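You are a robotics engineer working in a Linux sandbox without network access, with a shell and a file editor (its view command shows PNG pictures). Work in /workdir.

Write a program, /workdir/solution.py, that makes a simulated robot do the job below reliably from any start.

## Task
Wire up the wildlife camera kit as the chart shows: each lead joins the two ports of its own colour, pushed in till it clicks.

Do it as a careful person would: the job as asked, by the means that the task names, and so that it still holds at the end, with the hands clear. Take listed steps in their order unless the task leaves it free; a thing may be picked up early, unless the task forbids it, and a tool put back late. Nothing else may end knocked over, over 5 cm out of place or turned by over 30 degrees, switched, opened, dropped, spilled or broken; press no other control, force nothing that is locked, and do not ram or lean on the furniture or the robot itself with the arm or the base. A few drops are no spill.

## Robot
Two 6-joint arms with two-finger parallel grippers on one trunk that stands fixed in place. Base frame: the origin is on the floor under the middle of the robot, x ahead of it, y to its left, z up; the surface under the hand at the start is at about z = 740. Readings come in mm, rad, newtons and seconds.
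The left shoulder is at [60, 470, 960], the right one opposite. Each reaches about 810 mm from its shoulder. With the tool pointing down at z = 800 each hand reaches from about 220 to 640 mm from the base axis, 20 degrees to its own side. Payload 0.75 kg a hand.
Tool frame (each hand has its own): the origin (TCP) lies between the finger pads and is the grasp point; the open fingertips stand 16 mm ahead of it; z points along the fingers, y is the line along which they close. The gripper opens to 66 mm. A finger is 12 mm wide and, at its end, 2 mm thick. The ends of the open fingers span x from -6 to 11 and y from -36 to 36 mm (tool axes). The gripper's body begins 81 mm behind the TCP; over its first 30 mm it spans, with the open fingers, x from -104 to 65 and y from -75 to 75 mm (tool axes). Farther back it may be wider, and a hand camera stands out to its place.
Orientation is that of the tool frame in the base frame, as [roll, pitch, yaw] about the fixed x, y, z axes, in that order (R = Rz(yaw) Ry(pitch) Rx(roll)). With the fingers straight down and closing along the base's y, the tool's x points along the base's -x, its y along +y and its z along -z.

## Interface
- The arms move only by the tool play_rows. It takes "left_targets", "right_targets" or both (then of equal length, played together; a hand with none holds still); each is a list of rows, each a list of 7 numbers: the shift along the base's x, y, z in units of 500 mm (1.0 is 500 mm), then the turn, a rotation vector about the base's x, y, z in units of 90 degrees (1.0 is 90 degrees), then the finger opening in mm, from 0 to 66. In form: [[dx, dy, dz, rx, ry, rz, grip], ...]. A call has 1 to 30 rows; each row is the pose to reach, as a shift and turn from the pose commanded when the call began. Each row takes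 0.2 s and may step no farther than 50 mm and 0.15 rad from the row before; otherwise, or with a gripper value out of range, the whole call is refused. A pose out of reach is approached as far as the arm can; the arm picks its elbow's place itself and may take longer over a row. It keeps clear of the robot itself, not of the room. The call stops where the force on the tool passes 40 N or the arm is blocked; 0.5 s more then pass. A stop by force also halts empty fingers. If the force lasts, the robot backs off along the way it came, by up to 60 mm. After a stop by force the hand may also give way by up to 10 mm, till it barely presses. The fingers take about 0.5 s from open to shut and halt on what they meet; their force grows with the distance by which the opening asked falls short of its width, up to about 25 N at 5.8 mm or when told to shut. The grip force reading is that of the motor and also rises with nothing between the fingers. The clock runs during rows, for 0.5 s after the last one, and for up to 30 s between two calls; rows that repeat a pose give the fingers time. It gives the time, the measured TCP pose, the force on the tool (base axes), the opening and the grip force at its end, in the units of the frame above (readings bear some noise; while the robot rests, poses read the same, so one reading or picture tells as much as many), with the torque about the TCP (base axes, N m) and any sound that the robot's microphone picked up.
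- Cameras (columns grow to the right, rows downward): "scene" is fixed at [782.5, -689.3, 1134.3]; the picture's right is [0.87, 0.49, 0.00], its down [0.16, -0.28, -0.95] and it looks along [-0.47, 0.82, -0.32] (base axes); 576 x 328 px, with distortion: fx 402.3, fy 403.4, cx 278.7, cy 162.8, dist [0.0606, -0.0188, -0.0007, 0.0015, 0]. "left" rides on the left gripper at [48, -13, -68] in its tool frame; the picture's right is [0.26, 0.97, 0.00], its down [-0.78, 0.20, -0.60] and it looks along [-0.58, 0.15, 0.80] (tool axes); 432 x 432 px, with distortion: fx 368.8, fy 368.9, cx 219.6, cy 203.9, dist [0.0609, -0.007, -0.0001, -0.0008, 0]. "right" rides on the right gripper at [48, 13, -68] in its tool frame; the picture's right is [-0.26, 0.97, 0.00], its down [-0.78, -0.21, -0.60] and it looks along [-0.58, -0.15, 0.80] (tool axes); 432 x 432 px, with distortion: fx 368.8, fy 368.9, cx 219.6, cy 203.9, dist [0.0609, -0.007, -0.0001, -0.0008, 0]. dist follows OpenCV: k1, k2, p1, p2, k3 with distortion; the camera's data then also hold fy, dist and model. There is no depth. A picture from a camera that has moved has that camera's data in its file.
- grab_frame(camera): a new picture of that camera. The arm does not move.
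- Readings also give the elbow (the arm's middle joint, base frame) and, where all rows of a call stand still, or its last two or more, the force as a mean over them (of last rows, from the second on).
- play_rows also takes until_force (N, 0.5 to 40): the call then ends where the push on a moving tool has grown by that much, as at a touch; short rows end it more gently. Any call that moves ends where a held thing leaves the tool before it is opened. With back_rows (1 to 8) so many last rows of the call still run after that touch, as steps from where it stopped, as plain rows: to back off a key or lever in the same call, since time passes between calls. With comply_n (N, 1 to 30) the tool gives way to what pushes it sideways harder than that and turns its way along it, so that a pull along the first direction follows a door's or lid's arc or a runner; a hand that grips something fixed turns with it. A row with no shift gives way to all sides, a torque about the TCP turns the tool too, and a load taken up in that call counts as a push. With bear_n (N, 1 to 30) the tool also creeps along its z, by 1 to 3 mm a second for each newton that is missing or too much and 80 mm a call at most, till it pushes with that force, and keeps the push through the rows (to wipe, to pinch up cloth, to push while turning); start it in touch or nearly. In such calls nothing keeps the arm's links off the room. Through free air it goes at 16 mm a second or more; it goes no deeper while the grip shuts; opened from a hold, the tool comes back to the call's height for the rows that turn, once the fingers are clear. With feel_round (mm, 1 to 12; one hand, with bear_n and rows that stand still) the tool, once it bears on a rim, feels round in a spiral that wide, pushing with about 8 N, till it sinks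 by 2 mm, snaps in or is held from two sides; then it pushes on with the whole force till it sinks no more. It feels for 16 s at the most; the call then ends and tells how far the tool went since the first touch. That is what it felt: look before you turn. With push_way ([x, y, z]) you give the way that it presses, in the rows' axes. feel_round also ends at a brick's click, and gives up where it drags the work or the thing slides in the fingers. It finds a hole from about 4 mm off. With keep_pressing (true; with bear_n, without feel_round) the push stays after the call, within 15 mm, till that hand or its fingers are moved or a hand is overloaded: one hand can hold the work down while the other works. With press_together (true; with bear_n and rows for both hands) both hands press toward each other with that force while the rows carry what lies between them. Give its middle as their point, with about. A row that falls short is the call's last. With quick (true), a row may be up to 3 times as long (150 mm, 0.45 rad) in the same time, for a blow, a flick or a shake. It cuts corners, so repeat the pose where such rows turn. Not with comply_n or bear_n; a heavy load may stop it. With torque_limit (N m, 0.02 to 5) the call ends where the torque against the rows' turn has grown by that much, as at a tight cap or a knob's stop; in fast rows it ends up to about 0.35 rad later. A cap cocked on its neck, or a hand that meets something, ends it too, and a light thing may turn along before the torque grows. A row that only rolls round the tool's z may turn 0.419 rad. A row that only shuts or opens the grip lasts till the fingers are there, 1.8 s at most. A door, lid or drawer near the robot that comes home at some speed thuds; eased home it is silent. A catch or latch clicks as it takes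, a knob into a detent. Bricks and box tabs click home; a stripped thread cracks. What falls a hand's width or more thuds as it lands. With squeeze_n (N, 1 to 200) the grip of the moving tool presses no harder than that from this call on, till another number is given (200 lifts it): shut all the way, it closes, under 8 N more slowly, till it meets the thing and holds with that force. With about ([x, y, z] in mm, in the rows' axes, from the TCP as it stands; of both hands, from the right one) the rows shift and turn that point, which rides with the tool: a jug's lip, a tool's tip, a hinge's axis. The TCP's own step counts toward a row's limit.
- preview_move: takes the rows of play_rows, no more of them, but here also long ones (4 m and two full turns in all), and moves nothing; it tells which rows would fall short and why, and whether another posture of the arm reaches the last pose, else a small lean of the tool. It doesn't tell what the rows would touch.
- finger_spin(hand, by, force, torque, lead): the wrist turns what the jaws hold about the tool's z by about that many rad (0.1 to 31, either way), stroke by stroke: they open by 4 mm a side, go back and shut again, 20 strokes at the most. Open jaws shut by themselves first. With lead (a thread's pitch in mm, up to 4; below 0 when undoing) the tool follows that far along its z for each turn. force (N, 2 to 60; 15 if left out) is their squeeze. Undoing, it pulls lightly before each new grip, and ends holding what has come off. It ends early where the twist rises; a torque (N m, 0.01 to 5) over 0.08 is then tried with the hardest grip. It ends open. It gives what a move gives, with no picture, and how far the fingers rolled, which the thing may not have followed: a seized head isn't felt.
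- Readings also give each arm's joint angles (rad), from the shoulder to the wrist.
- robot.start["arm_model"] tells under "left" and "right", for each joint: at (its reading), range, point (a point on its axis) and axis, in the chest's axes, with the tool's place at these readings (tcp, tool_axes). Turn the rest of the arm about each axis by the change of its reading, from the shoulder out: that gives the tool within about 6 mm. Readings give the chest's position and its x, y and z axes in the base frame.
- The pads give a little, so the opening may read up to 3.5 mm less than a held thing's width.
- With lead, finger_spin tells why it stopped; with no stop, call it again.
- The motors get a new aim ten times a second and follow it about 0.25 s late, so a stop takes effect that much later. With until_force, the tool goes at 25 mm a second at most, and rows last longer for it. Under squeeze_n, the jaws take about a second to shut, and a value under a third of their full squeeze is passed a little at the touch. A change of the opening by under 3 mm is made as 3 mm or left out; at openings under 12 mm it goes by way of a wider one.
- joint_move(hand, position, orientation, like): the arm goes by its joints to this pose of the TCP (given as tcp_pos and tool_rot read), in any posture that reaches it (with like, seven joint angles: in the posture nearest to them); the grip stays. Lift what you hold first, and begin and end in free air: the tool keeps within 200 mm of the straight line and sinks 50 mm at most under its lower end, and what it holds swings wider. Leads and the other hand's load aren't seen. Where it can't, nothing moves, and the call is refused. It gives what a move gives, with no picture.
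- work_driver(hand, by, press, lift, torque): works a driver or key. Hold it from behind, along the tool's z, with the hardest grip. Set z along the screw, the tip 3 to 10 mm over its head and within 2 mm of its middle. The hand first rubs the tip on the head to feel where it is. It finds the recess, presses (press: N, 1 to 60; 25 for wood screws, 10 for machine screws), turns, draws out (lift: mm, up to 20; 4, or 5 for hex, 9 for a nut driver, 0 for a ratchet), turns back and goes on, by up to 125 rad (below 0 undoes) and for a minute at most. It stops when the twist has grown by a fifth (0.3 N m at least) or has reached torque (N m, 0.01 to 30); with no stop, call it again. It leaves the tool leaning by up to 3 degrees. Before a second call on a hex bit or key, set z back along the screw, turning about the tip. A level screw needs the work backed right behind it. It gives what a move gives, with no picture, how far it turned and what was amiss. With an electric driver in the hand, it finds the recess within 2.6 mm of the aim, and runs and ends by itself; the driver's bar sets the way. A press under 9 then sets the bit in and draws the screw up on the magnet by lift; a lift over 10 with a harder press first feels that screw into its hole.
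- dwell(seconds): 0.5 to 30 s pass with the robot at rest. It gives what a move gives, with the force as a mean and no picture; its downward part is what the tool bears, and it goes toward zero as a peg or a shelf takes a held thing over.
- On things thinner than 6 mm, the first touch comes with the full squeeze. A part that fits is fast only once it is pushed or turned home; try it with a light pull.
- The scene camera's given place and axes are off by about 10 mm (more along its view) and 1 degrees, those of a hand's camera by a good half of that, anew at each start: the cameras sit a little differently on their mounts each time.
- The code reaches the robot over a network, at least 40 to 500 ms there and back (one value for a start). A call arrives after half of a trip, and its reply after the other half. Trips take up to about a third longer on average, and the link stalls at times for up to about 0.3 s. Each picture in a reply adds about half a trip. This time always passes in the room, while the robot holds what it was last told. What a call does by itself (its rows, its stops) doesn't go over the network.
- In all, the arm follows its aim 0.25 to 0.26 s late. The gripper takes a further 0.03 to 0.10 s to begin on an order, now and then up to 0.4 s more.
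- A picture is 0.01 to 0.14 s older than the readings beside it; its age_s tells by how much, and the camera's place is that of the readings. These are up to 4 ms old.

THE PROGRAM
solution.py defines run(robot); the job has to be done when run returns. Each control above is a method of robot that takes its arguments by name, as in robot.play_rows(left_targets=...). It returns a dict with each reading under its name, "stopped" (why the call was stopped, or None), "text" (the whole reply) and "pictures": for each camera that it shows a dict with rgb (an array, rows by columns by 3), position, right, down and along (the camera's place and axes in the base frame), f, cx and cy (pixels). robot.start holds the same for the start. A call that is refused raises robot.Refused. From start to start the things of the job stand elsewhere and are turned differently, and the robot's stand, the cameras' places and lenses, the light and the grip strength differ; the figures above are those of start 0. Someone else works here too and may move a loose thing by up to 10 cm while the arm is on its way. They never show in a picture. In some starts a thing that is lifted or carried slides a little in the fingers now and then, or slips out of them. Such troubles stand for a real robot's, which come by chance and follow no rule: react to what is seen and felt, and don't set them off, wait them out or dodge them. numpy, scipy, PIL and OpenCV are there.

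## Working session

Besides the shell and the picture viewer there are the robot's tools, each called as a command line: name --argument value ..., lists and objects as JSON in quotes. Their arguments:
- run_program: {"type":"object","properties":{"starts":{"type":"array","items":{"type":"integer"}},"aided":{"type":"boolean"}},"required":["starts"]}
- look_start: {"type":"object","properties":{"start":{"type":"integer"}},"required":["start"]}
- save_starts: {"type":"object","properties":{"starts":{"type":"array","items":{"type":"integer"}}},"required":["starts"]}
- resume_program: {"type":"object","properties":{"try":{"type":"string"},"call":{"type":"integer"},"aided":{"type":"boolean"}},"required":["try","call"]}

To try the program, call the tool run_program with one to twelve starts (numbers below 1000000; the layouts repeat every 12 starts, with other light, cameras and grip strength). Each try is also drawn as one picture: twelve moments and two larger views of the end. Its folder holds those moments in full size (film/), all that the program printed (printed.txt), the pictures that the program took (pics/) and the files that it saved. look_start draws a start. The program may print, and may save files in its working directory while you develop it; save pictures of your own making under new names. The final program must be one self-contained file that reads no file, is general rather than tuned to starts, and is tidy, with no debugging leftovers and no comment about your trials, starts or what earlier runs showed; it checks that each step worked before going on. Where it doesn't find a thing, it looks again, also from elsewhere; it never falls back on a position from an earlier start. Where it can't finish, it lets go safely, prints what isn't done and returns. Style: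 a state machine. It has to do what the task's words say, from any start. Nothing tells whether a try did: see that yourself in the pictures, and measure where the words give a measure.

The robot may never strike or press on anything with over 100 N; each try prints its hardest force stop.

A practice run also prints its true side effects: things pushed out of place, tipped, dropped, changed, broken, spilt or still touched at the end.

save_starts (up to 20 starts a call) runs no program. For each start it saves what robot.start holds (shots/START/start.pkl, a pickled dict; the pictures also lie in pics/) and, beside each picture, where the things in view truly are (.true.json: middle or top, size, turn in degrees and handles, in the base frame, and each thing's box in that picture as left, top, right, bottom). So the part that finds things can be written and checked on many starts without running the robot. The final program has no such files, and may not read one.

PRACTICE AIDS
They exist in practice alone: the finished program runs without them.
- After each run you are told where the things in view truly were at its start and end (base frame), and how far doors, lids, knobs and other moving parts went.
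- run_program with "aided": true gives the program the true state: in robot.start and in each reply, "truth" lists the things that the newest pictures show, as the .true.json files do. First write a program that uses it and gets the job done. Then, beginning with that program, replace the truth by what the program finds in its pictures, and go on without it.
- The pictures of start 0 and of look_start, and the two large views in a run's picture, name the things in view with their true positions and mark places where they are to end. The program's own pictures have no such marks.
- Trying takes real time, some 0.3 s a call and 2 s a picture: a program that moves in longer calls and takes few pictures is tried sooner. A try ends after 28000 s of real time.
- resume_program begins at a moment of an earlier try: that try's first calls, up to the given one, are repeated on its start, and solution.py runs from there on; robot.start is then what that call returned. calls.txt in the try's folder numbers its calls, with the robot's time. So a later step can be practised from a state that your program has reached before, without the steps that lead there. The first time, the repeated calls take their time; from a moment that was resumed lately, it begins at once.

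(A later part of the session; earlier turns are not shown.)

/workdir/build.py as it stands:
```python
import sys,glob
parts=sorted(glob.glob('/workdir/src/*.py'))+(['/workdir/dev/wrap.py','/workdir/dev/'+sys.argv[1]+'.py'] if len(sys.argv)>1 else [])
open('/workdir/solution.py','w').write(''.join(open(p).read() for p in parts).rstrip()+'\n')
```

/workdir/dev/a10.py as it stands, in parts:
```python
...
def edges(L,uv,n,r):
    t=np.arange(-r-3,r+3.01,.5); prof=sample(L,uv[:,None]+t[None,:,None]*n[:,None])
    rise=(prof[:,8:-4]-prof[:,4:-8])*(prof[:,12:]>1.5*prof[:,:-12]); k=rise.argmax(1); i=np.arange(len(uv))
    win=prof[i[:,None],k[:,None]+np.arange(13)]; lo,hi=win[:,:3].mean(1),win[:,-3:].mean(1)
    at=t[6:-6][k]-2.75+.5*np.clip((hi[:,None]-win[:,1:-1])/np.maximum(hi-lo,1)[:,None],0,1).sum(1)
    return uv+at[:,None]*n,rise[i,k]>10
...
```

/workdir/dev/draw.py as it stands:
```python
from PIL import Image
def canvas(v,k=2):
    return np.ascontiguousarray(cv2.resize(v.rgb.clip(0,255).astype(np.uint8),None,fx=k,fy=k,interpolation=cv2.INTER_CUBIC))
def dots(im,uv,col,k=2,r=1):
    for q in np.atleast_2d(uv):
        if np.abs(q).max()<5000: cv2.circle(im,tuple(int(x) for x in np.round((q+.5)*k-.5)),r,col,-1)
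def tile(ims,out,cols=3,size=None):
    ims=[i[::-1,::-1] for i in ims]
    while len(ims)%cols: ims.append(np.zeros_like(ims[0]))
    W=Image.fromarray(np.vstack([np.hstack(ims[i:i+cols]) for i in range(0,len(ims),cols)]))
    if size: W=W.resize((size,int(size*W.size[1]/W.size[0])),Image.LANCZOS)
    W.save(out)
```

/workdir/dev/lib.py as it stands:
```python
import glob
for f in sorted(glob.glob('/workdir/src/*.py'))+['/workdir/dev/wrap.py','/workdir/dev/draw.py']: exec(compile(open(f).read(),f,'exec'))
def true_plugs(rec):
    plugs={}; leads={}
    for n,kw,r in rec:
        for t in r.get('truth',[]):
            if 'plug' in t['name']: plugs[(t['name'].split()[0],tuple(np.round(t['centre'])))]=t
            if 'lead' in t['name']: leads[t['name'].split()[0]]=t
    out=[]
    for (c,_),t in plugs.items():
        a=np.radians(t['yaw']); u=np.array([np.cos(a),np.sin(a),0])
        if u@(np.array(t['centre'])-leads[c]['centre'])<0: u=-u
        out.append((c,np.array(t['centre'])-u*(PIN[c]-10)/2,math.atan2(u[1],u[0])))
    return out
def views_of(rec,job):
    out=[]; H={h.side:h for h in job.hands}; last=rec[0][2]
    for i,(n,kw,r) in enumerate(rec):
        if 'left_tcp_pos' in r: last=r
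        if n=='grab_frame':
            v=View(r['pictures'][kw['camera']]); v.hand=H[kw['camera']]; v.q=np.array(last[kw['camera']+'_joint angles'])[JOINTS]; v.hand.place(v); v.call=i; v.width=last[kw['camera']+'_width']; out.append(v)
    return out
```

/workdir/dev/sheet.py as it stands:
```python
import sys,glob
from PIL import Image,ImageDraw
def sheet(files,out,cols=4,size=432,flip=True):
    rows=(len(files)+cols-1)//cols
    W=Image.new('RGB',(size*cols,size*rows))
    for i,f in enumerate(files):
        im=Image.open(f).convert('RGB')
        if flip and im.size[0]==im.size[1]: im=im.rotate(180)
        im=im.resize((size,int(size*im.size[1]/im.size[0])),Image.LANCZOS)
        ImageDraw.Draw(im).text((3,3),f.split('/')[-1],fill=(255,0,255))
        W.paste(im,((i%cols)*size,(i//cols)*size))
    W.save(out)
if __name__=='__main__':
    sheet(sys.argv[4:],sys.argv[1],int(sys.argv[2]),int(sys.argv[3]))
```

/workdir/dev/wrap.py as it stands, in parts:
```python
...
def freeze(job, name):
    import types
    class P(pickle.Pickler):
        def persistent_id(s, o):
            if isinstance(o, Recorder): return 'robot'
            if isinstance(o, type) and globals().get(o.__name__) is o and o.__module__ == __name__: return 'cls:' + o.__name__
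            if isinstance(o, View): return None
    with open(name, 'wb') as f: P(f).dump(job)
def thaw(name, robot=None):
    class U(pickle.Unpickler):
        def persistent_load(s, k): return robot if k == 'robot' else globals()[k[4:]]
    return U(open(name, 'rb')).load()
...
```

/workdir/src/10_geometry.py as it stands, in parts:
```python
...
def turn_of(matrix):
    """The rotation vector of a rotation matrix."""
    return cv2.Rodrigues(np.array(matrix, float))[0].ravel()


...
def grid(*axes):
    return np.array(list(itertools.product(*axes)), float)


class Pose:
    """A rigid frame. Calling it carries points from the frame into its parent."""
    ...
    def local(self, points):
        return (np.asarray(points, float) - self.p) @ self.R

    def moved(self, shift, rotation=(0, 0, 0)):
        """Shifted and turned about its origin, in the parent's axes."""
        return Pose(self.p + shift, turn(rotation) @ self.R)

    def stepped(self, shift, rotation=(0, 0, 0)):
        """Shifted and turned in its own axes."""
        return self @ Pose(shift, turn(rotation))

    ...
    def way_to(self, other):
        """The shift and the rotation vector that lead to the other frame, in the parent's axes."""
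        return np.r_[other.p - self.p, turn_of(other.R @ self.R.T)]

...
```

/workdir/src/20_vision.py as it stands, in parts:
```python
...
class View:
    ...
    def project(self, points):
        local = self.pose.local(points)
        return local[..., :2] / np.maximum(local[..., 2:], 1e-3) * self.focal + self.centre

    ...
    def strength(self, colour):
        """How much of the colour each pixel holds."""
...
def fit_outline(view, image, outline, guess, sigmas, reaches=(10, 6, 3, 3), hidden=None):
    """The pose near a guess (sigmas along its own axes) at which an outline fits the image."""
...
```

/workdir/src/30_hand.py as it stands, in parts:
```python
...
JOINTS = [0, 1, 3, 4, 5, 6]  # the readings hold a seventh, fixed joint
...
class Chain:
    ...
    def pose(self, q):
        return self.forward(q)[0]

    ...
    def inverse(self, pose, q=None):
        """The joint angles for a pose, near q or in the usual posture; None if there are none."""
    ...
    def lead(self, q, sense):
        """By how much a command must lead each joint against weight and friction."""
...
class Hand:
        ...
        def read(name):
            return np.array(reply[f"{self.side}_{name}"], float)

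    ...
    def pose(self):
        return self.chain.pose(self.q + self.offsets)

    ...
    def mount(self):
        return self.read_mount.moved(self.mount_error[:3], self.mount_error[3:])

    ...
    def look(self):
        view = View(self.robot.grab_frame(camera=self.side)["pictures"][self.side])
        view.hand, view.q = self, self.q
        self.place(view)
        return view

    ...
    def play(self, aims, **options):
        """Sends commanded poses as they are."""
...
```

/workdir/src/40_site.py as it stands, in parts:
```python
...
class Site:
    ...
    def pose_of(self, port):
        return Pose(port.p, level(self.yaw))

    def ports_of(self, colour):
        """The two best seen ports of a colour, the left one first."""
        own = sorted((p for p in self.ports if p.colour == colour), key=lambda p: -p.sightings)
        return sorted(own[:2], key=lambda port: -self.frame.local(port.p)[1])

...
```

View /workdir/pics/s.png

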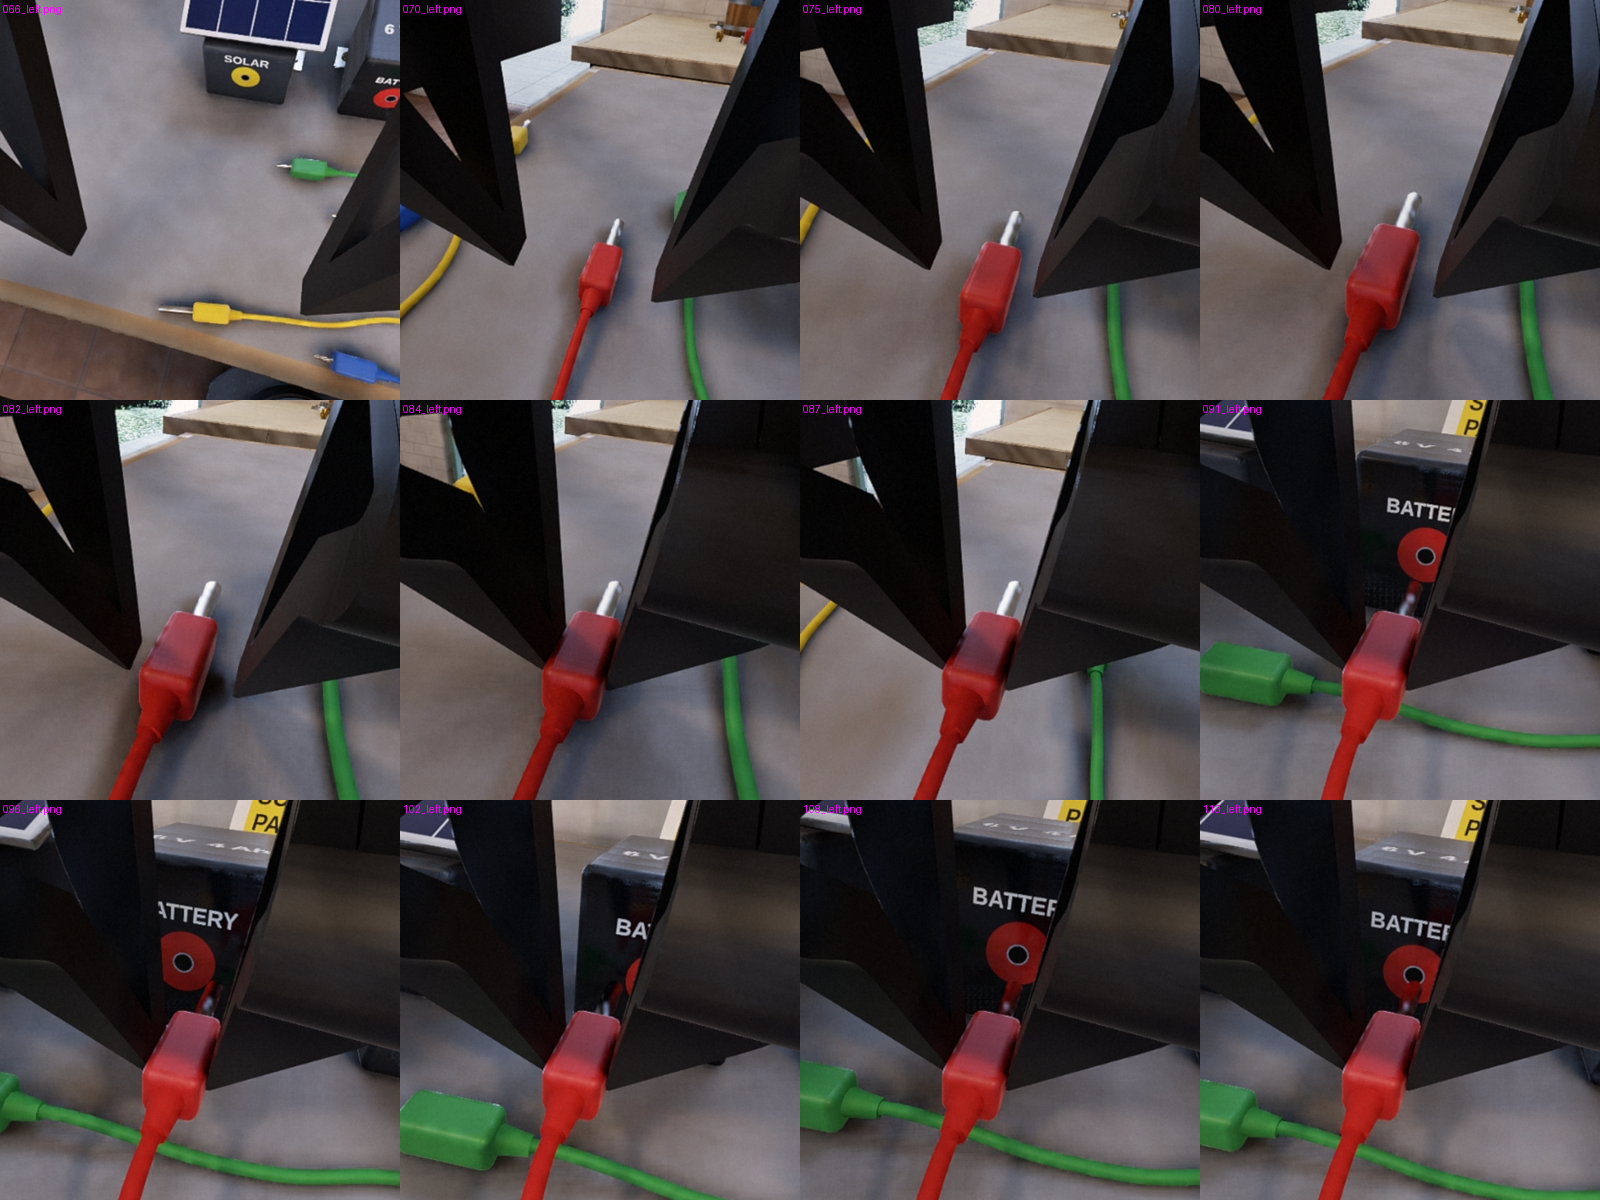

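```bash
cd /workdir && cat >> src/20_vision.py <<'E'
def finger_mask(view, opening):
    """Where the fingers hide the room in a view of their own hand."""
    mask, half = np.zeros(view.size[::-1], np.float32), opening / 2
    finger = np.concatenate([grid((-2, 9), (half - 0.3, half + 2), [16.5]),
                             grid((-27, 22), (half - 0.3, half + 27), [-45])])
    for sign in (1, -1):
        pixels = view.hand.mount.local(finger * [1, sign, 1])
        pixels = pixels[:, :2] / pixels[:, 2:] * view.focal + view.centre
        cv2.fillConvexPoly(mask, cv2.convexHull(pixels.astype(np.int32)), 1)
    return mask


E
cat > dev/a22.py <<'E'
exec(open('dev/lib.py').read())
job=thaw('runs/014_start5/job.pkl'); rec=pickle.load(open('runs/014_start5/rec.pkl','rb')); V=views_of(rec,job)[-7:]
print(job.held.p, turn_of(job.held.R)); port=job.site.ports_of('red')[0]; ims=[]
for v in V[0:]:
    im=canvas(v,3); hid=finger_mask(v,v.width+1)
    cs=cv2.findContours(cv2.resize(hid,None,fx=3,fy=3).astype(np.uint8),cv2.RETR_EXTERNAL,cv2.CHAIN_APPROX_NONE)[0]; cv2.drawContours(im,cs,-1,(0,255,255),1)
    g=v.tool@job.held; f=fit_outline(v,v.strength('red'),plug_outline,g,[4,1,2,.02,.05,.02],(10,6,3,3))
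    h=g.inverse()@f.pose; print('plug',h.p,turn_of(h.R)*57.3,'%.2f %.2f'%(f.share,f.rms),f.spread*[1,1,1,57,57,57]); dots(im,f.edges.pixels,(255,255,255),3,2)
    dots(im,v.project(f.pose(grid(np.arange(15,46,5),[0],[0]))),(0,255,0),3,2)
    P=job.site.pose_of(port); r=fit_outline(v,v.strength('red'),ring_outline,P,[4,4,4,.001,.02,.02],(12,6,3,3),hid)
    if r: print('  ring',P.local(r.pose.p),'%.2f %.2f'%(r.share,r.rms),r.spread[:3],'tip',r.pose.local(f.pose([45,0,0]))); dots(im,r.edges.pixels,(255,255,255),3,2)
    ims.append(cv2.getRectSubPix(im,(520,760),(215*3,200*3)))
tile(ims[1:],'pics/s.png',3)
E
python3 dev/a22.py
```

```text
[ 1.1  1.1 12.9] [ 0.  -2.8  0. ]
plug [-0.2 -0.6 -2.6] [ 0.1  0.9 -1. ] 0.82 0.41 [0.3 0.1 0.3 0.5 0.7 0.3]
plug [-0.2 -0.6 -2.7] [ 0.1  0.4 -1. ] 0.75 0.37 [0.4 0.1 0.3 0.6 0.8 0.3]
plug [-0.  -0.5 -2.9] [-0.4 -0.3 -0.4] 0.94 0.50 [0.4 0.1 0.3 0.5 0.8 0.3]
plug [-0.5 -0.6 -2.4] [-0.  -0.3 -0.4] 0.85 0.48 [0.4 0.1 0.3 0.5 0.8 0.3]
  ring [-1.6 -0.7  0.4] 1.00 0.11 [1.4 0.5 0.7] tip [ -5.5 -15.4  -4.9]
plug [-0.6 -0.7 -2.5] [-0.  -0.  -0.4] 0.90 0.43 [0.4 0.1 0.3 0.5 0.8 0.3]
plug [-0.6 -0.7 -2.4] [ 0.1  0.1 -0.4] 0.85 0.51 [0.4 0.1 0.3 0.5 0.8 0.3]
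  ring [-0.3 -0.1  0. ] 1.00 0.11 [3.2 0.8 1.4] tip [ -7.5  -2.4 -10.5]
plug [-0.6 -0.7 -2.4] [ 0.  -0.3 -0.4] 0.92 0.50 [0.4 0.1 0.3 0.5 0.8 0.3]
  ring [ 0.5 -0.1 -0.1] 1.00 0.11 [3.2 0.8 1.7] tip [-7.  -2.8 -1. ]
```

View /workdir/pics/s.png

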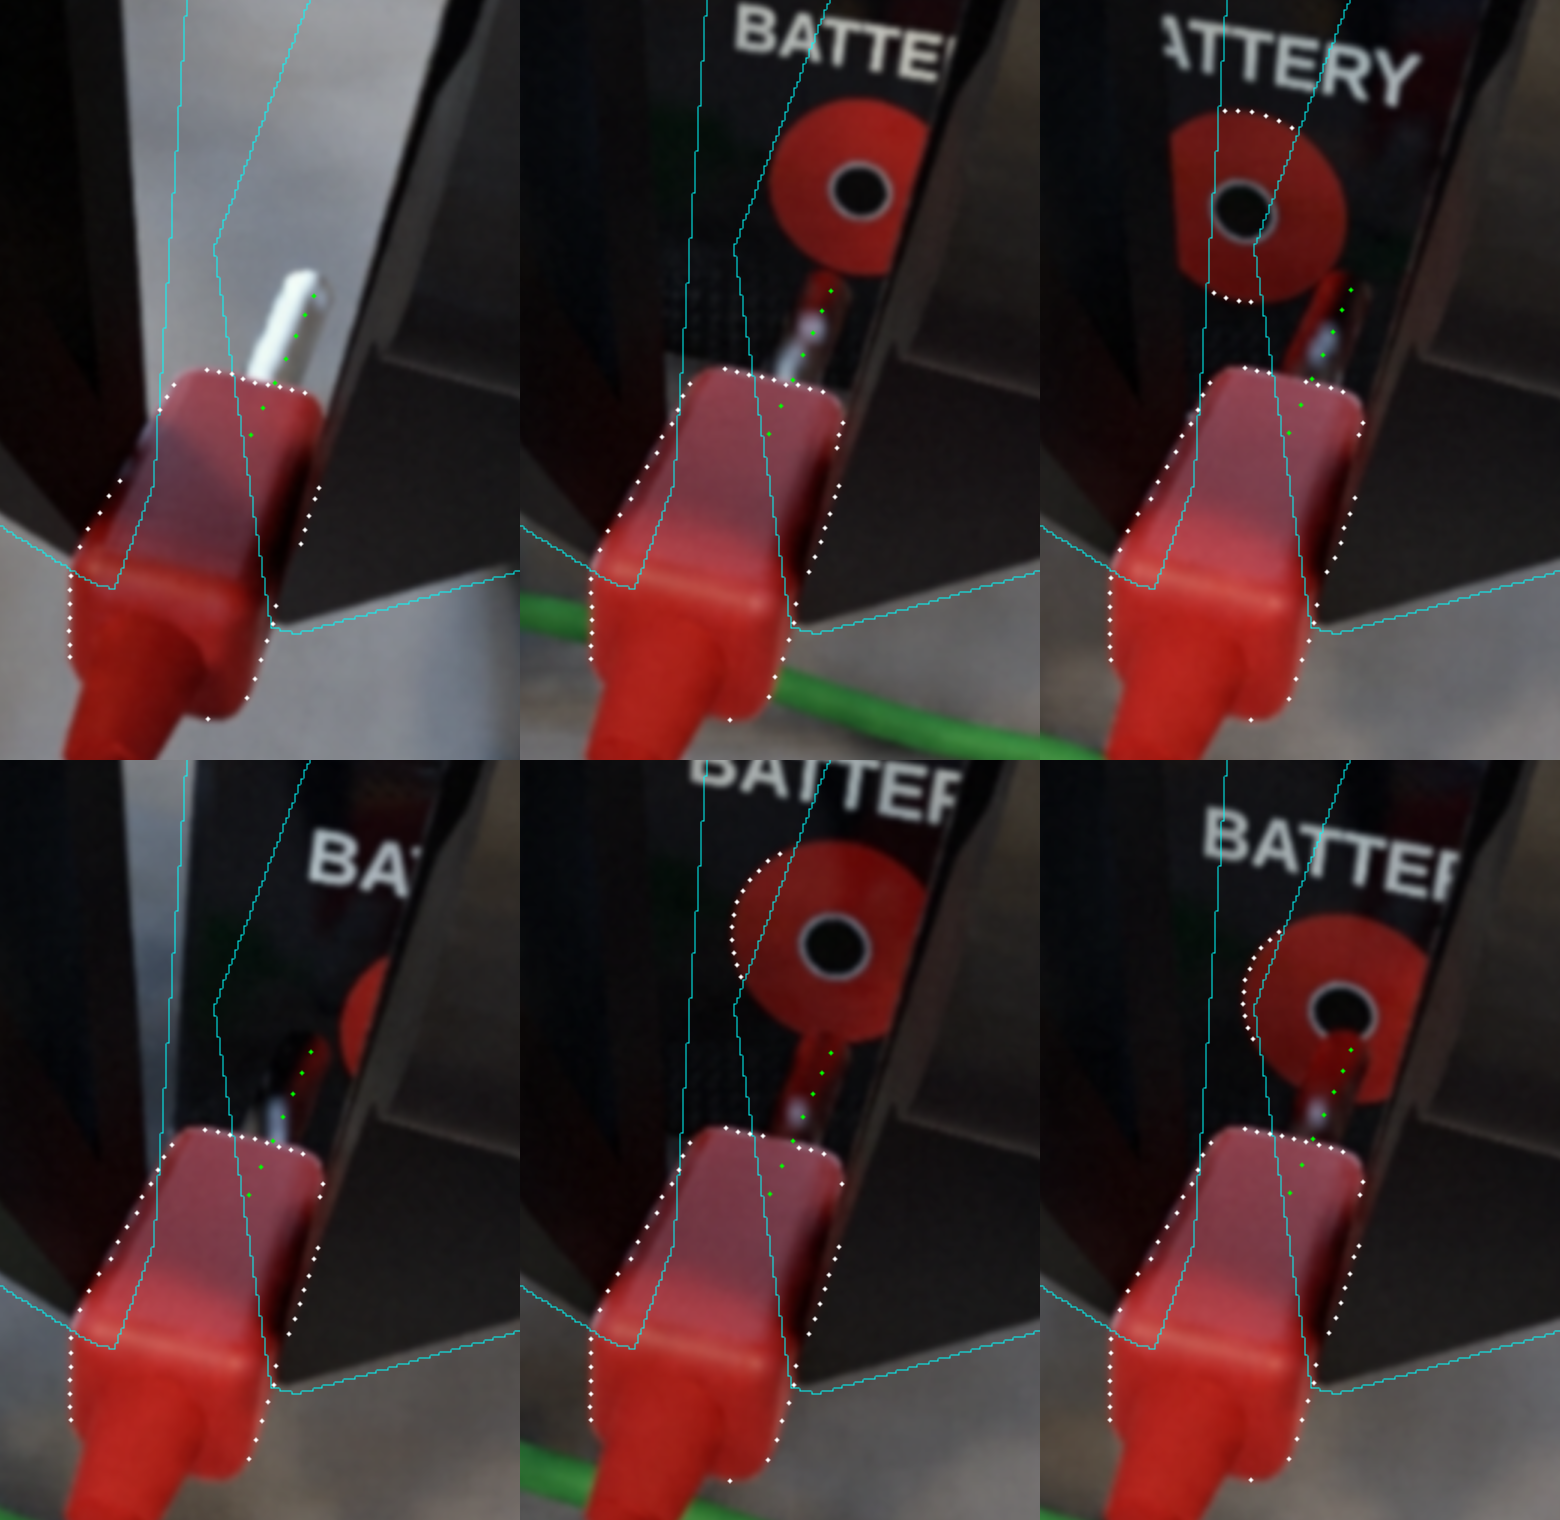

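```bash
cd /workdir && cat > dev/a23.py <<'E'
exec(open('dev/lib.py').read())
import sys
job=thaw('runs/014_start5/job.pkl'); rec=pickle.load(open('runs/014_start5/rec.pkl','rb')); L=job.hands[0]
aim=thaw('runs/009_start5/job.pkl').hands[0].aim; last=None
for i,(n,kw,r) in enumerate(rec):
    if n=='joint_move' and kw['hand']=='left': aim=Pose(kw['position'],Rotation.from_euler('xyz',kw['orientation']).as_matrix())
    if n=='play_rows' and 'left_targets' in kw:
        w=np.array(kw['left_targets'][-1]); aim=aim.moved(w[:3]*500,w[3:6]*math.pi/2)
        q=np.array(r['left_joint angles'])[JOINTS]; qc=L.chain.inverse(aim,q)
        rp=Pose(r['left_tcp_pos'],Rotation.from_euler('xyz',r['left_tool_rot']).as_matrix())
        if last is not None: print(i,len(kw['left_targets']),'dqc',(qc-last[1])*1e3,'dq',(q-last[0])*1e3,'qc-q',(qc-q)*1e3,'fk',L.chain.pose(q).way_to(rp)[:3])
        last=(q,qc)
print(q, L.chain.lead(q,np.zeros(6))*1e3, (L.chain.lead(q,np.ones(6))-L.chain.lead(q,np.zeros(6)))*1e3)
print(rec[-3][2]['text'])
E
python3 dev/a23.py
```

```text
2 1 dqc [-0.  0. -0. -0.  0. -0.] dq [ 0.  2. -6.  0.  2.  0.] qc-q [  3.8  -7.1 -15.1   1.7   6.5   9.8] fk [-0.1  0.2 -0.7]
4 3 dqc [ -35.3 -139.6  323.9  -17.5 -216.4    7.4] dq [ -32. -110.  309.  -12. -206.   18.] qc-q [  0.5 -36.7  -0.3  -3.8  -3.9  -0.7] fk [-0.5 -0.2  0.1]
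5 2 dqc [  6.7  42.8 -17.1   0.5  -4.4 -16.6] dq [  5.   7.   0.  -2.  -9. -14.] qc-q [  2.2  -0.9 -17.4  -1.3   0.8  -3.3] fk [ 0.2  0.1 -0.2]
6 2 dqc [-8.3 -0.4 -1.1  8.5 10.6  9.4] dq [-3.  5. -8.  7. 13.  1.] qc-q [ -3.1  -6.4 -10.5   0.2  -1.6   5.1] fk [ 0.  -0.1 -0.5]
7 2 dqc [ -0.3 -41.7  22.9 -10.5 -14.4   2.4] dq [  0.  -7.  10.  -4. -11.   2.] qc-q [ -3.4 -41.    2.3  -6.3  -5.    5.6] fk [0.7 0.1 0.3]
9 2 dqc [-12.   -6.1  69.3  -9.1 -64.2 -11.1] dq [-14. -10.  68. -10. -61.  -5.] qc-q [ -1.4 -37.2   3.6  -5.4  -8.1  -0.6] fk [-0.   0.4 -0.1]
10 2 dqc [ 7.  39.2  1.4  0.9 -3.2 -0.1] dq [  5.   3.  14.  -3. -14.   0.] qc-q [ 0.6 -1.  -9.  -1.4  2.7 -0.7] fk [ 0.4  0.3 -0.2]
11 2 dqc [ -8.    0.5 -28.8   9.9  16.9  -0.2] dq [ -3.   4. -17.   5.  12.   0.] qc-q [ -4.3  -4.5 -20.7   3.5   7.6  -0.9] fk [ 0.5 -0.3  0.3]
13 2 dqc [ -1.8   7.2  25.1  -7.8 -22.4   8.9] dq [ -4.   5.  10.   0. -21.   3.] qc-q [-2.2 -2.3 -5.6 -4.3  6.2  5. ] fk [0.1 0.2 0.1]
15 3 dqc [ 0. -0.  0. -0.  0. -0.] dq [ 0.  0.  2. -2.  0.  7.] qc-q [-2.2 -2.3 -7.6 -2.3  6.2 -2. ] fk [ 0.1 -0.1 -0.1]
17 3 dqc [  0.  -99.8 -16.4   6.7  71.3 -12.9] dq [ -2. -59. -18.   3.  77. -14.] qc-q [ -0.2 -43.1  -6.    1.4   0.4  -0.8] fk [-1.  -0.2 -0.1]
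19 19 dqc [  -45.8  -256.8   559.6  -230.9  -751.2 -1370.2] dq [  -43.  -262.   548.  -226.  -742. -1371.] qc-q [ -3.  -37.9   5.6  -3.5  -8.7  -0. ] fk [ 0.1 -0.   0.2]
20 2 dqc [ -2.8  33.9 -20.4 -10.9  -3.2   0.8] dq [  0.   0.   0. -14. -10.   0.] qc-q [ -5.8  -4.  -14.7  -0.3  -1.9   0.8] fk [-0.   0.6 -0.1]
22 2 dqc [ -14.5   61.4 -122.2   45.6   62.2  -48.7] dq [ -18.   63. -118.   48.   54.  -51.] qc-q [ -2.3  -5.6 -18.9  -2.7   6.3   3.1] fk [ 0.2 -0.   0.5]
23 2 dqc [  8.5 -35.   -4.2 -14.4   2.2   8.3] dq [  2.  -2. -14. -12.  12.  12.] qc-q [  4.1 -38.6  -9.1  -5.1  -3.5  -0.7] fk [0.  0.4 0.1]
24 2 dqc [  1.5   0.5  25.8   9.6 -15.8 -15.7] dq [  4.  -5.  19.   4. -17. -14.] qc-q [  1.6 -33.1  -2.3   0.5  -2.3  -2.4] fk [ 0.5  0.6 -0.2]
25 2 dqc [ -7.5  38.9 -25.2  -0.4  13.2  10.3] dq [  0.  14. -16.   0.  14.   5.] qc-q [ -6.   -8.2 -11.5   0.2  -3.1   2.9] fk [0.9 0.  0.7]
27 3 dqc [-45.5 -98.5 136.7 -24.5 -77.4 -18.9] dq [-49. -75. 129. -18. -79. -14.] qc-q [ -2.5 -31.7  -3.8  -6.4  -1.5  -2. ] fk [-0.3  0.2  0.5]
28 2 dqc [  8.5  41.  -24.3  -0.5  13.6   7.1] dq [  5.  12. -14.  -7.  16.   9.] qc-q [  1.   -2.7 -14.1   0.1  -3.9  -3.9] fk [-0.1 -0.1  0.1]
29 2 dqc [ -6.5 -35.6  21.7  12.5 -14.4 -13.9] dq [  0.  -5.   9.   9. -11. -14.] qc-q [ -5.5 -33.2  -1.5   3.6  -7.3  -3.8] fk [-0.  -0.6  0.6]
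30 2 dqc [ -1.5  34.  -19.3  -8.5   8.6  12.1] dq [-5.  3. -5. -7.  0. 11.] qc-q [ -2.   -2.2 -15.8   2.1   1.3  -2.7] fk [-0.5  0.2 -0.5]
32 2 dqc [ 30.5  48.2 -52.6   8.2  13.6  16.5] dq [ 29.  53. -56.   2.  14.  24.] qc-q [ -0.5  -7.  -12.4   8.3   0.9 -10.2] fk [-0.3  0.4 -0.4]
33 2 dqc [ -8.5 -37.7  19.4   0.2  -0.4 -12.3] dq [-10. -11.  12.  14.  -1. -30.] qc-q [  1.1 -33.7  -5.   -5.6   1.6   7.5] fk [ 0.1 -0.6  0.5]
34 2 dqc [ 11.5  39.3 -24.6 -19.8   0.6  28.5] dq [  9.   9. -10. -23.   0.  37.] qc-q [  3.6  -3.5 -19.5  -2.4   2.2  -1. ] fk [-0.1 -0.3  0.4]
35 2 dqc [ -7.5 -35.7  17.4  15.2   0.6 -20.5] dq [  0.  -7.   2.  14.   1. -23.] qc-q [ -3.9 -32.2  -4.1  -1.2   1.9   1.5] fk [0.  0.1 0.6]
37 2 dqc [ -2.5 -17.  -17.8   6.6  20.3  -6.2] dq [ -4. -18.  -2.   5.  18.  -5.] qc-q [ -2.4 -31.2 -19.9   0.3   4.2   0.3] fk [-0.2 -0.3 -0.4]
38 2 dqc [ 6.5  0.9  0.2  1.6  2.3 -1.2] dq [ 2.  0. -2.  0.  2.  4.] qc-q [  2.1 -30.3 -17.7   1.9   4.5  -4.8] fk [ 0.2  0.3 -0.4]
39 2 dqc [-0.5  0.9 18.2  1.6  0.3 -5.2] dq [ 0.  0.  5.  2.  5. -9.] qc-q [  1.6 -29.4  -4.6   1.4  -0.1  -1. ] fk [ 0.1  0.1 -0.2]
40 2 dqc [ -0.5   0.9 -18.8  -0.4 -10.7   9.8] dq [  0.  -1.  -5.   7. -11.   2.] qc-q [  1.1 -27.5 -18.4  -6.    0.2   6.9] fk [ 0.2  0.9 -0.3]
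[ 0.9  0.6  1.7 -0.4  0.6  1.2] [  0.  -18.6  -8.5   0.    0.    0. ] [ 2.5 16.4  8.   3.   3.   3. ]
time_s: 113.5
left_tcp_pos: [420.2, 119.6, 789.6]
left_tool_rot: [-3.102, 0.344, -3.131]
left_contact_force: [4.5, -5.8, -3.1]
left_wrist_torque: [0.15, 0.09, 0.05]
left_width: 13.9
left_gripper_force: 29.7
left_joint angles: [0.864, 0.614, 0.0, 1.656, -0.391, 0.653, 1.152]
left_elbow: [204.2, 302.1, 1171.0]
right_tcp_pos: [258.1, -443.8, 1045.7]
right_tool_rot: [3.089, -0.005, -3.14]
right_contact_force: [0.4, 0.9, 1.6]
right_wrist_torque: [-0.01, 0.06, -0.01]
right_width: 65.9
right_gripper_force: 0.1
right_joint angles: [0.079, -0.529, 0.0, 2.114, 0.052, 1.56, 0.077]
right_elbow: [-40.1, -478.0, 1249.1]
left joints allow a turn about the tool's z of: [4.189, -1.92]
chest position: [-0.1, 0.0, 960.0]
chest axes: [[1.0, 0.0, 0.0], [0.0, 1.0, 0.0], [0.0, 0.0, 1.0]]
```

```bash
cd /workdir && python3 - <<'E'
s=open('src/20_vision.py').read()
s=s.replace('''    finger = np.concatenate([grid((-2, 9), (half - 0.3, half + 2), [16.5]),
                             grid((-27, 22), (half - 0.3, half + 27), [-45])])''','''    finger = np.concatenate([grid((-2, 9), (half - 0.3, half + 2), [16.5]),
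                             grid((-24, 20), (half + 5, half + 27), [-45])])''')
open('src/20_vision.py','w').write(s)
E
cat > dev/e9.py <<'E'
def experiment(robot):
    job = thaw('/workdir/runs/014_start5/job.pkl', robot); L, R = job.hands; site = job.site
    port = site.ports_of('red')[0]; P = site.pose_of(port); held = job.held.stepped([-.5, -.3, -2.2])
    tip = lambda: P.local((L.pose @ held)([45, 0, 0]))
    print(tip(), L.force)
    rep = L.play([L.aim] * 3, bear_n=20, feel_round=5, push_way=P.R[:, 0].tolist()); print(tip(), L.force, rep['time_s'], {k: v for k, v in rep.items() if not k.startswith(('left_', 'right_', 'chest', 'text', 'truth', 'pictures'))})
    L.look(); job.hands[1].look(); robot.grab_frame(camera='scene')
    L.aim = L.read_pose
    rep = L.play([L.aim] * 2); print(tip(), L.force)
    freeze(job, 'job.pkl')
E
python3 build.py e9; tail -3 runs/014_start5/calls.txt
```

```text
91 113.5 s play_rows
92 114.5 s play_rows
93 114.6 s grab_frame
```

resume_program --try "014_start5" --call 93 --aided true

```text
start 5: the program ran to its end; ended at 134 s after 5 calls; force stops 0; side effects: wild red lead a is still touched; picture: runs/015_start5/film.png
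truly, at the start (base frame, mm): blue lead middle [260.0, -36.0, 744.0]; blue plug middle [260.0, 121.0, 747.0], turned -93.0 degrees; blue plug middle [260.0, -193.0, 747.0], turned -90.0 degrees; yellow lead middle [305.0, 30.0, 743.0]; yellow plug middle [269.0, 242.0, 747.0], turned -87.0 degrees; yellow plug middle [340.0, -182.0, 747.0], turned -80.0 degrees; red lead middle [377.0, -50.0, 744.0]; red plug middle [377.0, 115.0, 747.0], turned -89.0 degrees; red plug middle [377.0, -215.0, 747.0], turned -94.0 degrees; green lead middle [429.0, -28.0, 743.0]; green plug middle [415.0, 178.0, 747.0], turned -93.0 degrees; green plug middle [443.0, -235.0, 747.0], turned -90.0 degrees
truly, at the end (base frame, mm): blue lead middle [260.0, -36.0, 744.0]; blue plug middle [260.0, 121.0, 747.0], turned -93.0 degrees; blue plug middle [260.0, -193.0, 747.0], turned -90.0 degrees; yellow lead middle [305.0, 30.0, 743.0]; yellow plug middle [269.0, 242.0, 747.0], turned -86.0 degrees; yellow plug middle [340.0, -182.0, 747.0], turned -80.0 degrees; red lead middle [336.0, 38.0, 762.0]; red plug middle [445.0, 108.0, 786.0], turned -169.0 degrees; red plug middle [342.0, -110.0, 747.0], turned -166.0 degrees; green lead middle [429.0, -28.0, 743.0]; green plug middle [415.0, 178.0, 747.0], turned -93.0 degrees; green plug middle [443.0, -235.0, 747.0], turned -90.0 degrees; wiring chart middle [768.0, -64.0, 873.0], turned -103.0 degrees
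[-6.2 -3.  -0.7] [-0.7  0.6 -3.6]
  [1 play_rows] the left tool went since the first touch: [1.2, -6.6, 2.0]
[  3.1 -17.5   8.8] [-10.7  -0.7   5.8] 132.4 {'stopped': None, 'time_s': 132.4, "left joints allow a turn about the tool's z of": [4.014, -1.92], 'the left tool went since the first touch': [1.2, -6.6, 2.0]}
[  3.1 -17.2   8.4] [-10.6  -1.2   4.3]
calls 5 real 25 s cpu 1
```

```bash
cd /workdir && ls runs/015_start5/pics/*.png && python3 dev/sheet.py pics/s.png 3 560 $(ls runs/015_start5/pics/*.png | tail -3); python3 - <<'E'
import pickle
rec=pickle.load(open('/workdir/runs/015_start5/rec.pkl','rb')); print(rec[1][2]['text']); print(rec[1][1])
E
```

```text
runs/015_start5/pics/114_left.png
runs/015_start5/pics/117_left.png
runs/015_start5/pics/118_right.png
runs/015_start5/pics/119_scene.png
time_s: 132.4
left_tcp_pos: [431.4, 103.2, 802.2]
left_tool_rot: [-3.061, 0.34, 3.14]
left_contact_force: [-10.7, -0.7, 5.8]
left_mean force: [-13.7, 1.87, -1.03]
left_wrist_torque: [0.13, 0.27, 0.18]
left_width: 13.9
left_gripper_force: 30.1
left_joint angles: [0.855, 0.625, 0.0, 1.583, -0.323, 0.67, 1.066]
left_elbow: [206.8, 300.9, 1168.0]
right_tcp_pos: [257.9, -444.1, 1045.9]
right_tool_rot: [3.089, -0.005, -3.14]
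right_contact_force: [0.4, -0.2, 0.7]
right_mean force: [0.62, 0.16, 0.06]
right_wrist_torque: [0.03, -0.01, -0.01]
right_width: 65.9
right_gripper_force: 0.0
right_joint angles: [0.079, -0.531, 0.0, 2.114, 0.052, 1.56, 0.077]
right_elbow: [-39.9, -478.1, 1249.0]
left joints allow a turn about the tool's z of: [4.014, -1.92]
the left tool went since the first touch: [1.2, -6.6, 2.0]
chest position: [-0.4, 0.0, 960.0]
chest axes: [[1.0, 0.0, 0.0004], [0.0, 1.0, 0.0], [-0.0004, 0.0, 1.0]]
{'left_targets': [[0.0, 0.0, 0.0, 0.0, 0.0, 0.0, 0.0], [0.0, 0.0, 0.0, 0.0, 0.0, 0.0, 0.0], [0.0, 0.0, 0.0, 0.0, 0.0, 0.0, 0.0]], 'bear_n': 20, 'feel_round': 5, 'push_way': [0.9999941411652918, 0.0034231031375680713, 0.0]}
```

View /workdir/pics/s.png

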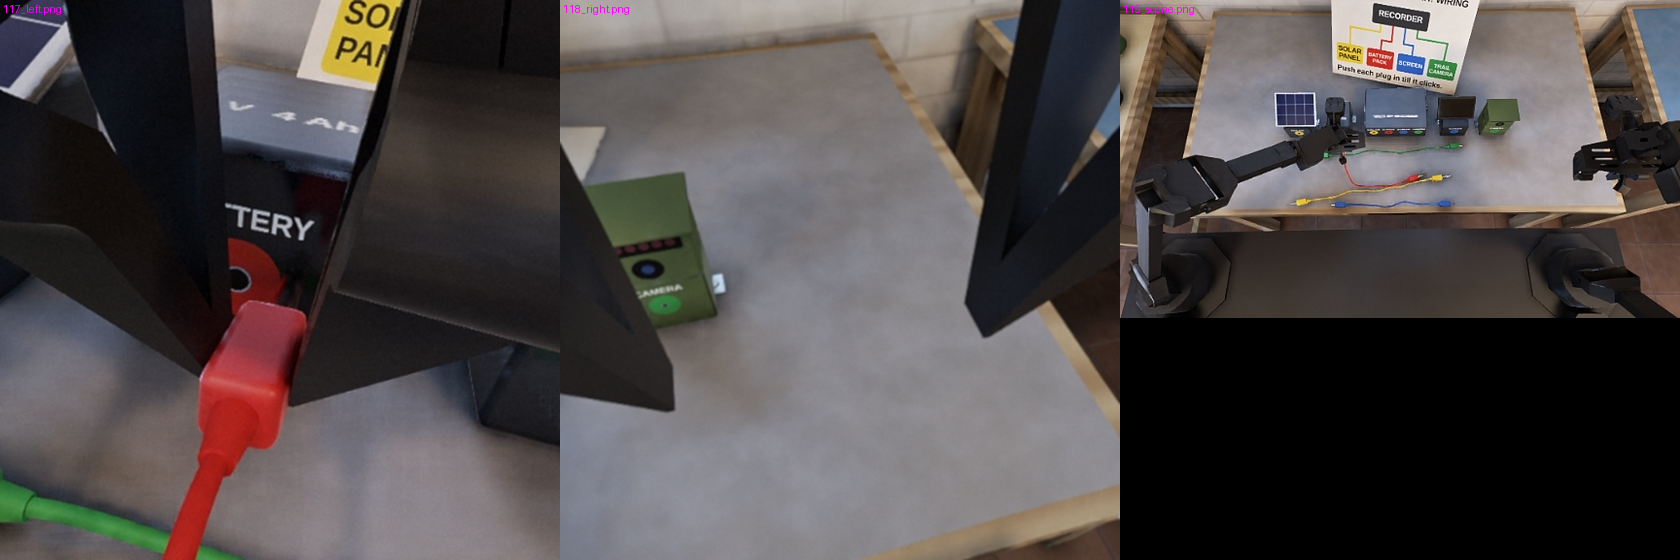

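View /workdir/runs/015_start5/film.png

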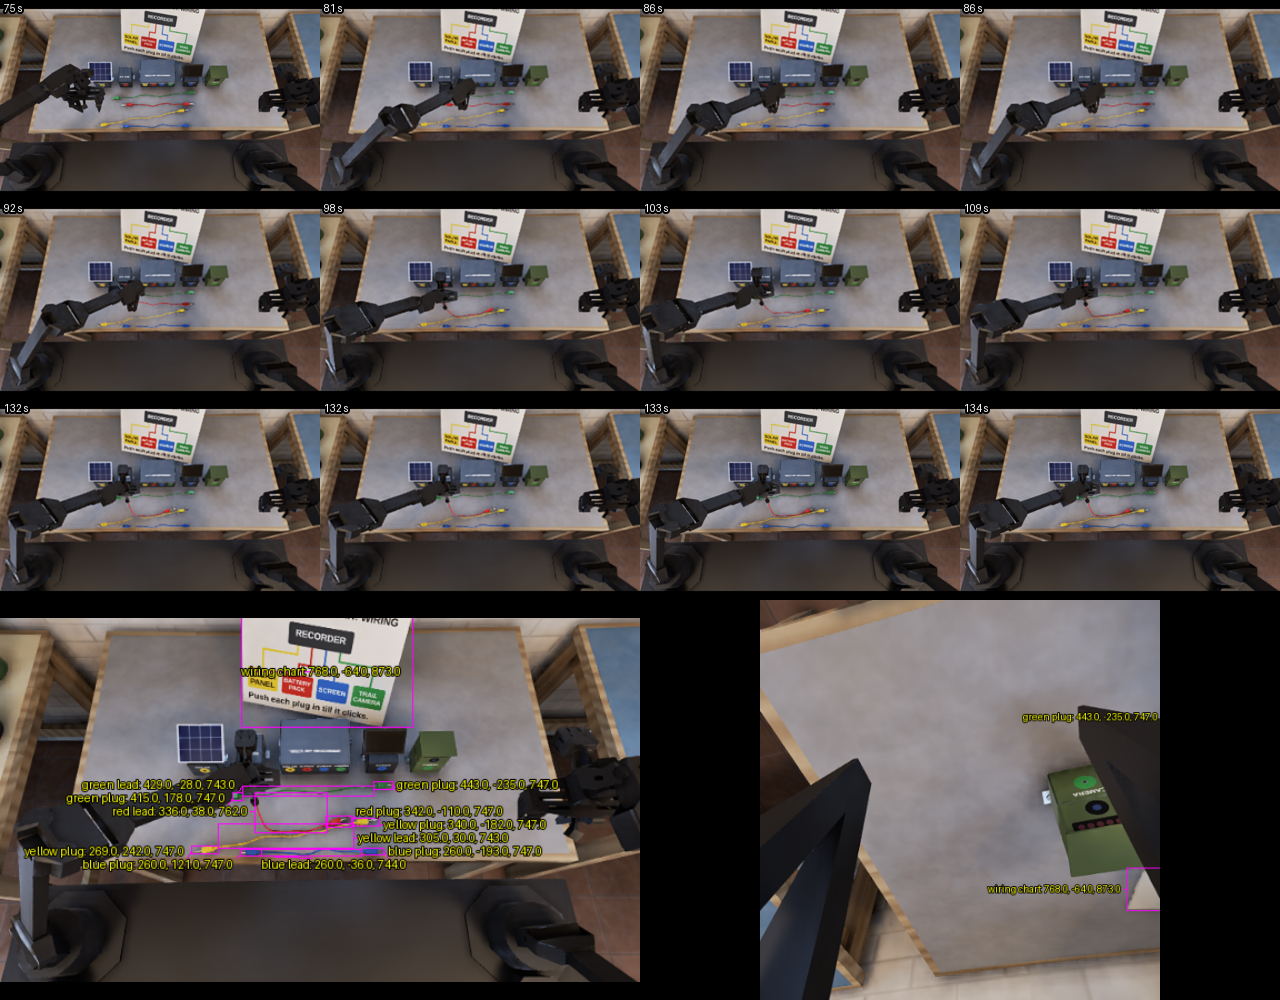

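```bash
cd /workdir
cat > dev/e9.py <<'E'
def experiment(robot):
    job = thaw('/workdir/runs/014_start5/job.pkl', robot); L, R = job.hands; site = job.site
    port = site.ports_of('red')[0]; P = site.pose_of(port); held = job.held.stepped([-.5, -.3, -2.2])
    log = []; a0 = L.aim
    def step(tag, aims, **kw):
        rep = L.play(aims, **kw); log.append((tag, aims[-1], L.q, L.read_pose, L.force, np.array(rep['left_wrist_torque']), rep['stopped']))
    for k in range(5): step('still', [a0])
    step('still', [a0] * 8)
    for ax in (1, 2):
        for d in list(np.arange(0, 8.1, 1)) + list(np.arange(7, -8.1, -1)) + [-4, 0]: step('ramp%d' % ax, [a0.moved(np.eye(3)[ax] * d)])
    for k in range(5):
        step('away', [a0.moved([-10, 5, 10])] * 2); step('back', [a0] * 2)
    b = a0.moved([0, 12, 0]); step('side', [b] * 2)
    for d in list(range(2, 24, 2)) + [18, 14, 10, 0]:
        step('push', [b.moved([d, 0, 0])] * 2)
        if L.force[0] < -22: break
    step('end', [b] * 2)
    pickle.dump([(t, a.p, a.R, q, r.p, r.R, f, m, s) for t, a, q, r, f, m, s in log], open('log.pkl', 'wb'))
E
python3 build.py e9
```

```text
(no output)
```

resume_program --try "014_start5" --call 93

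```text
start 5: the program ran to its end; ended at 190 s after 87 calls; force stops 0; side effects: wild red lead a is still touched; picture: runs/016_start5/film.png
truly, at the start (base frame, mm): blue lead middle [260.0, -36.0, 744.0]; blue plug middle [260.0, 121.0, 747.0], turned -93.0 degrees; blue plug middle [260.0, -193.0, 747.0], turned -90.0 degrees; yellow lead middle [305.0, 30.0, 743.0]; yellow plug middle [269.0, 242.0, 747.0], turned -87.0 degrees; yellow plug middle [340.0, -182.0, 747.0], turned -80.0 degrees; red lead middle [377.0, -50.0, 744.0]; red plug middle [377.0, 115.0, 747.0], turned -89.0 degrees; red plug middle [377.0, -215.0, 747.0], turned -94.0 degrees; green lead middle [429.0, -28.0, 743.0]; green plug middle [415.0, 178.0, 747.0], turned -93.0 degrees; green plug middle [443.0, -235.0, 747.0], turned -90.0 degrees
truly, at the end (base frame, mm): blue lead middle [260.0, -36.0, 744.0]; blue plug middle [260.0, 121.0, 747.0], turned -93.0 degrees; blue plug middle [260.0, -193.0, 747.0], turned -90.0 degrees; yellow lead middle [305.0, 30.0, 743.0]; yellow plug middle [269.0, 242.0, 747.0], turned -86.0 degrees; yellow plug middle [340.0, -182.0, 747.0], turned -80.0 degrees; red lead middle [340.0, 45.0, 755.0]; red plug middle [442.0, 132.0, 779.0], turned -95.0 degrees; red plug middle [342.0, -110.0, 747.0], turned -178.0 degrees; green lead middle [429.0, -28.0, 743.0]; green plug middle [415.0, 178.0, 747.0], turned -93.0 degrees; green plug middle [443.0, -235.0, 747.0], turned -90.0 degrees; wiring chart middle [768.0, -64.0, 873.0], turned -103.0 degrees
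calls 87 real 75 s cpu 1
```

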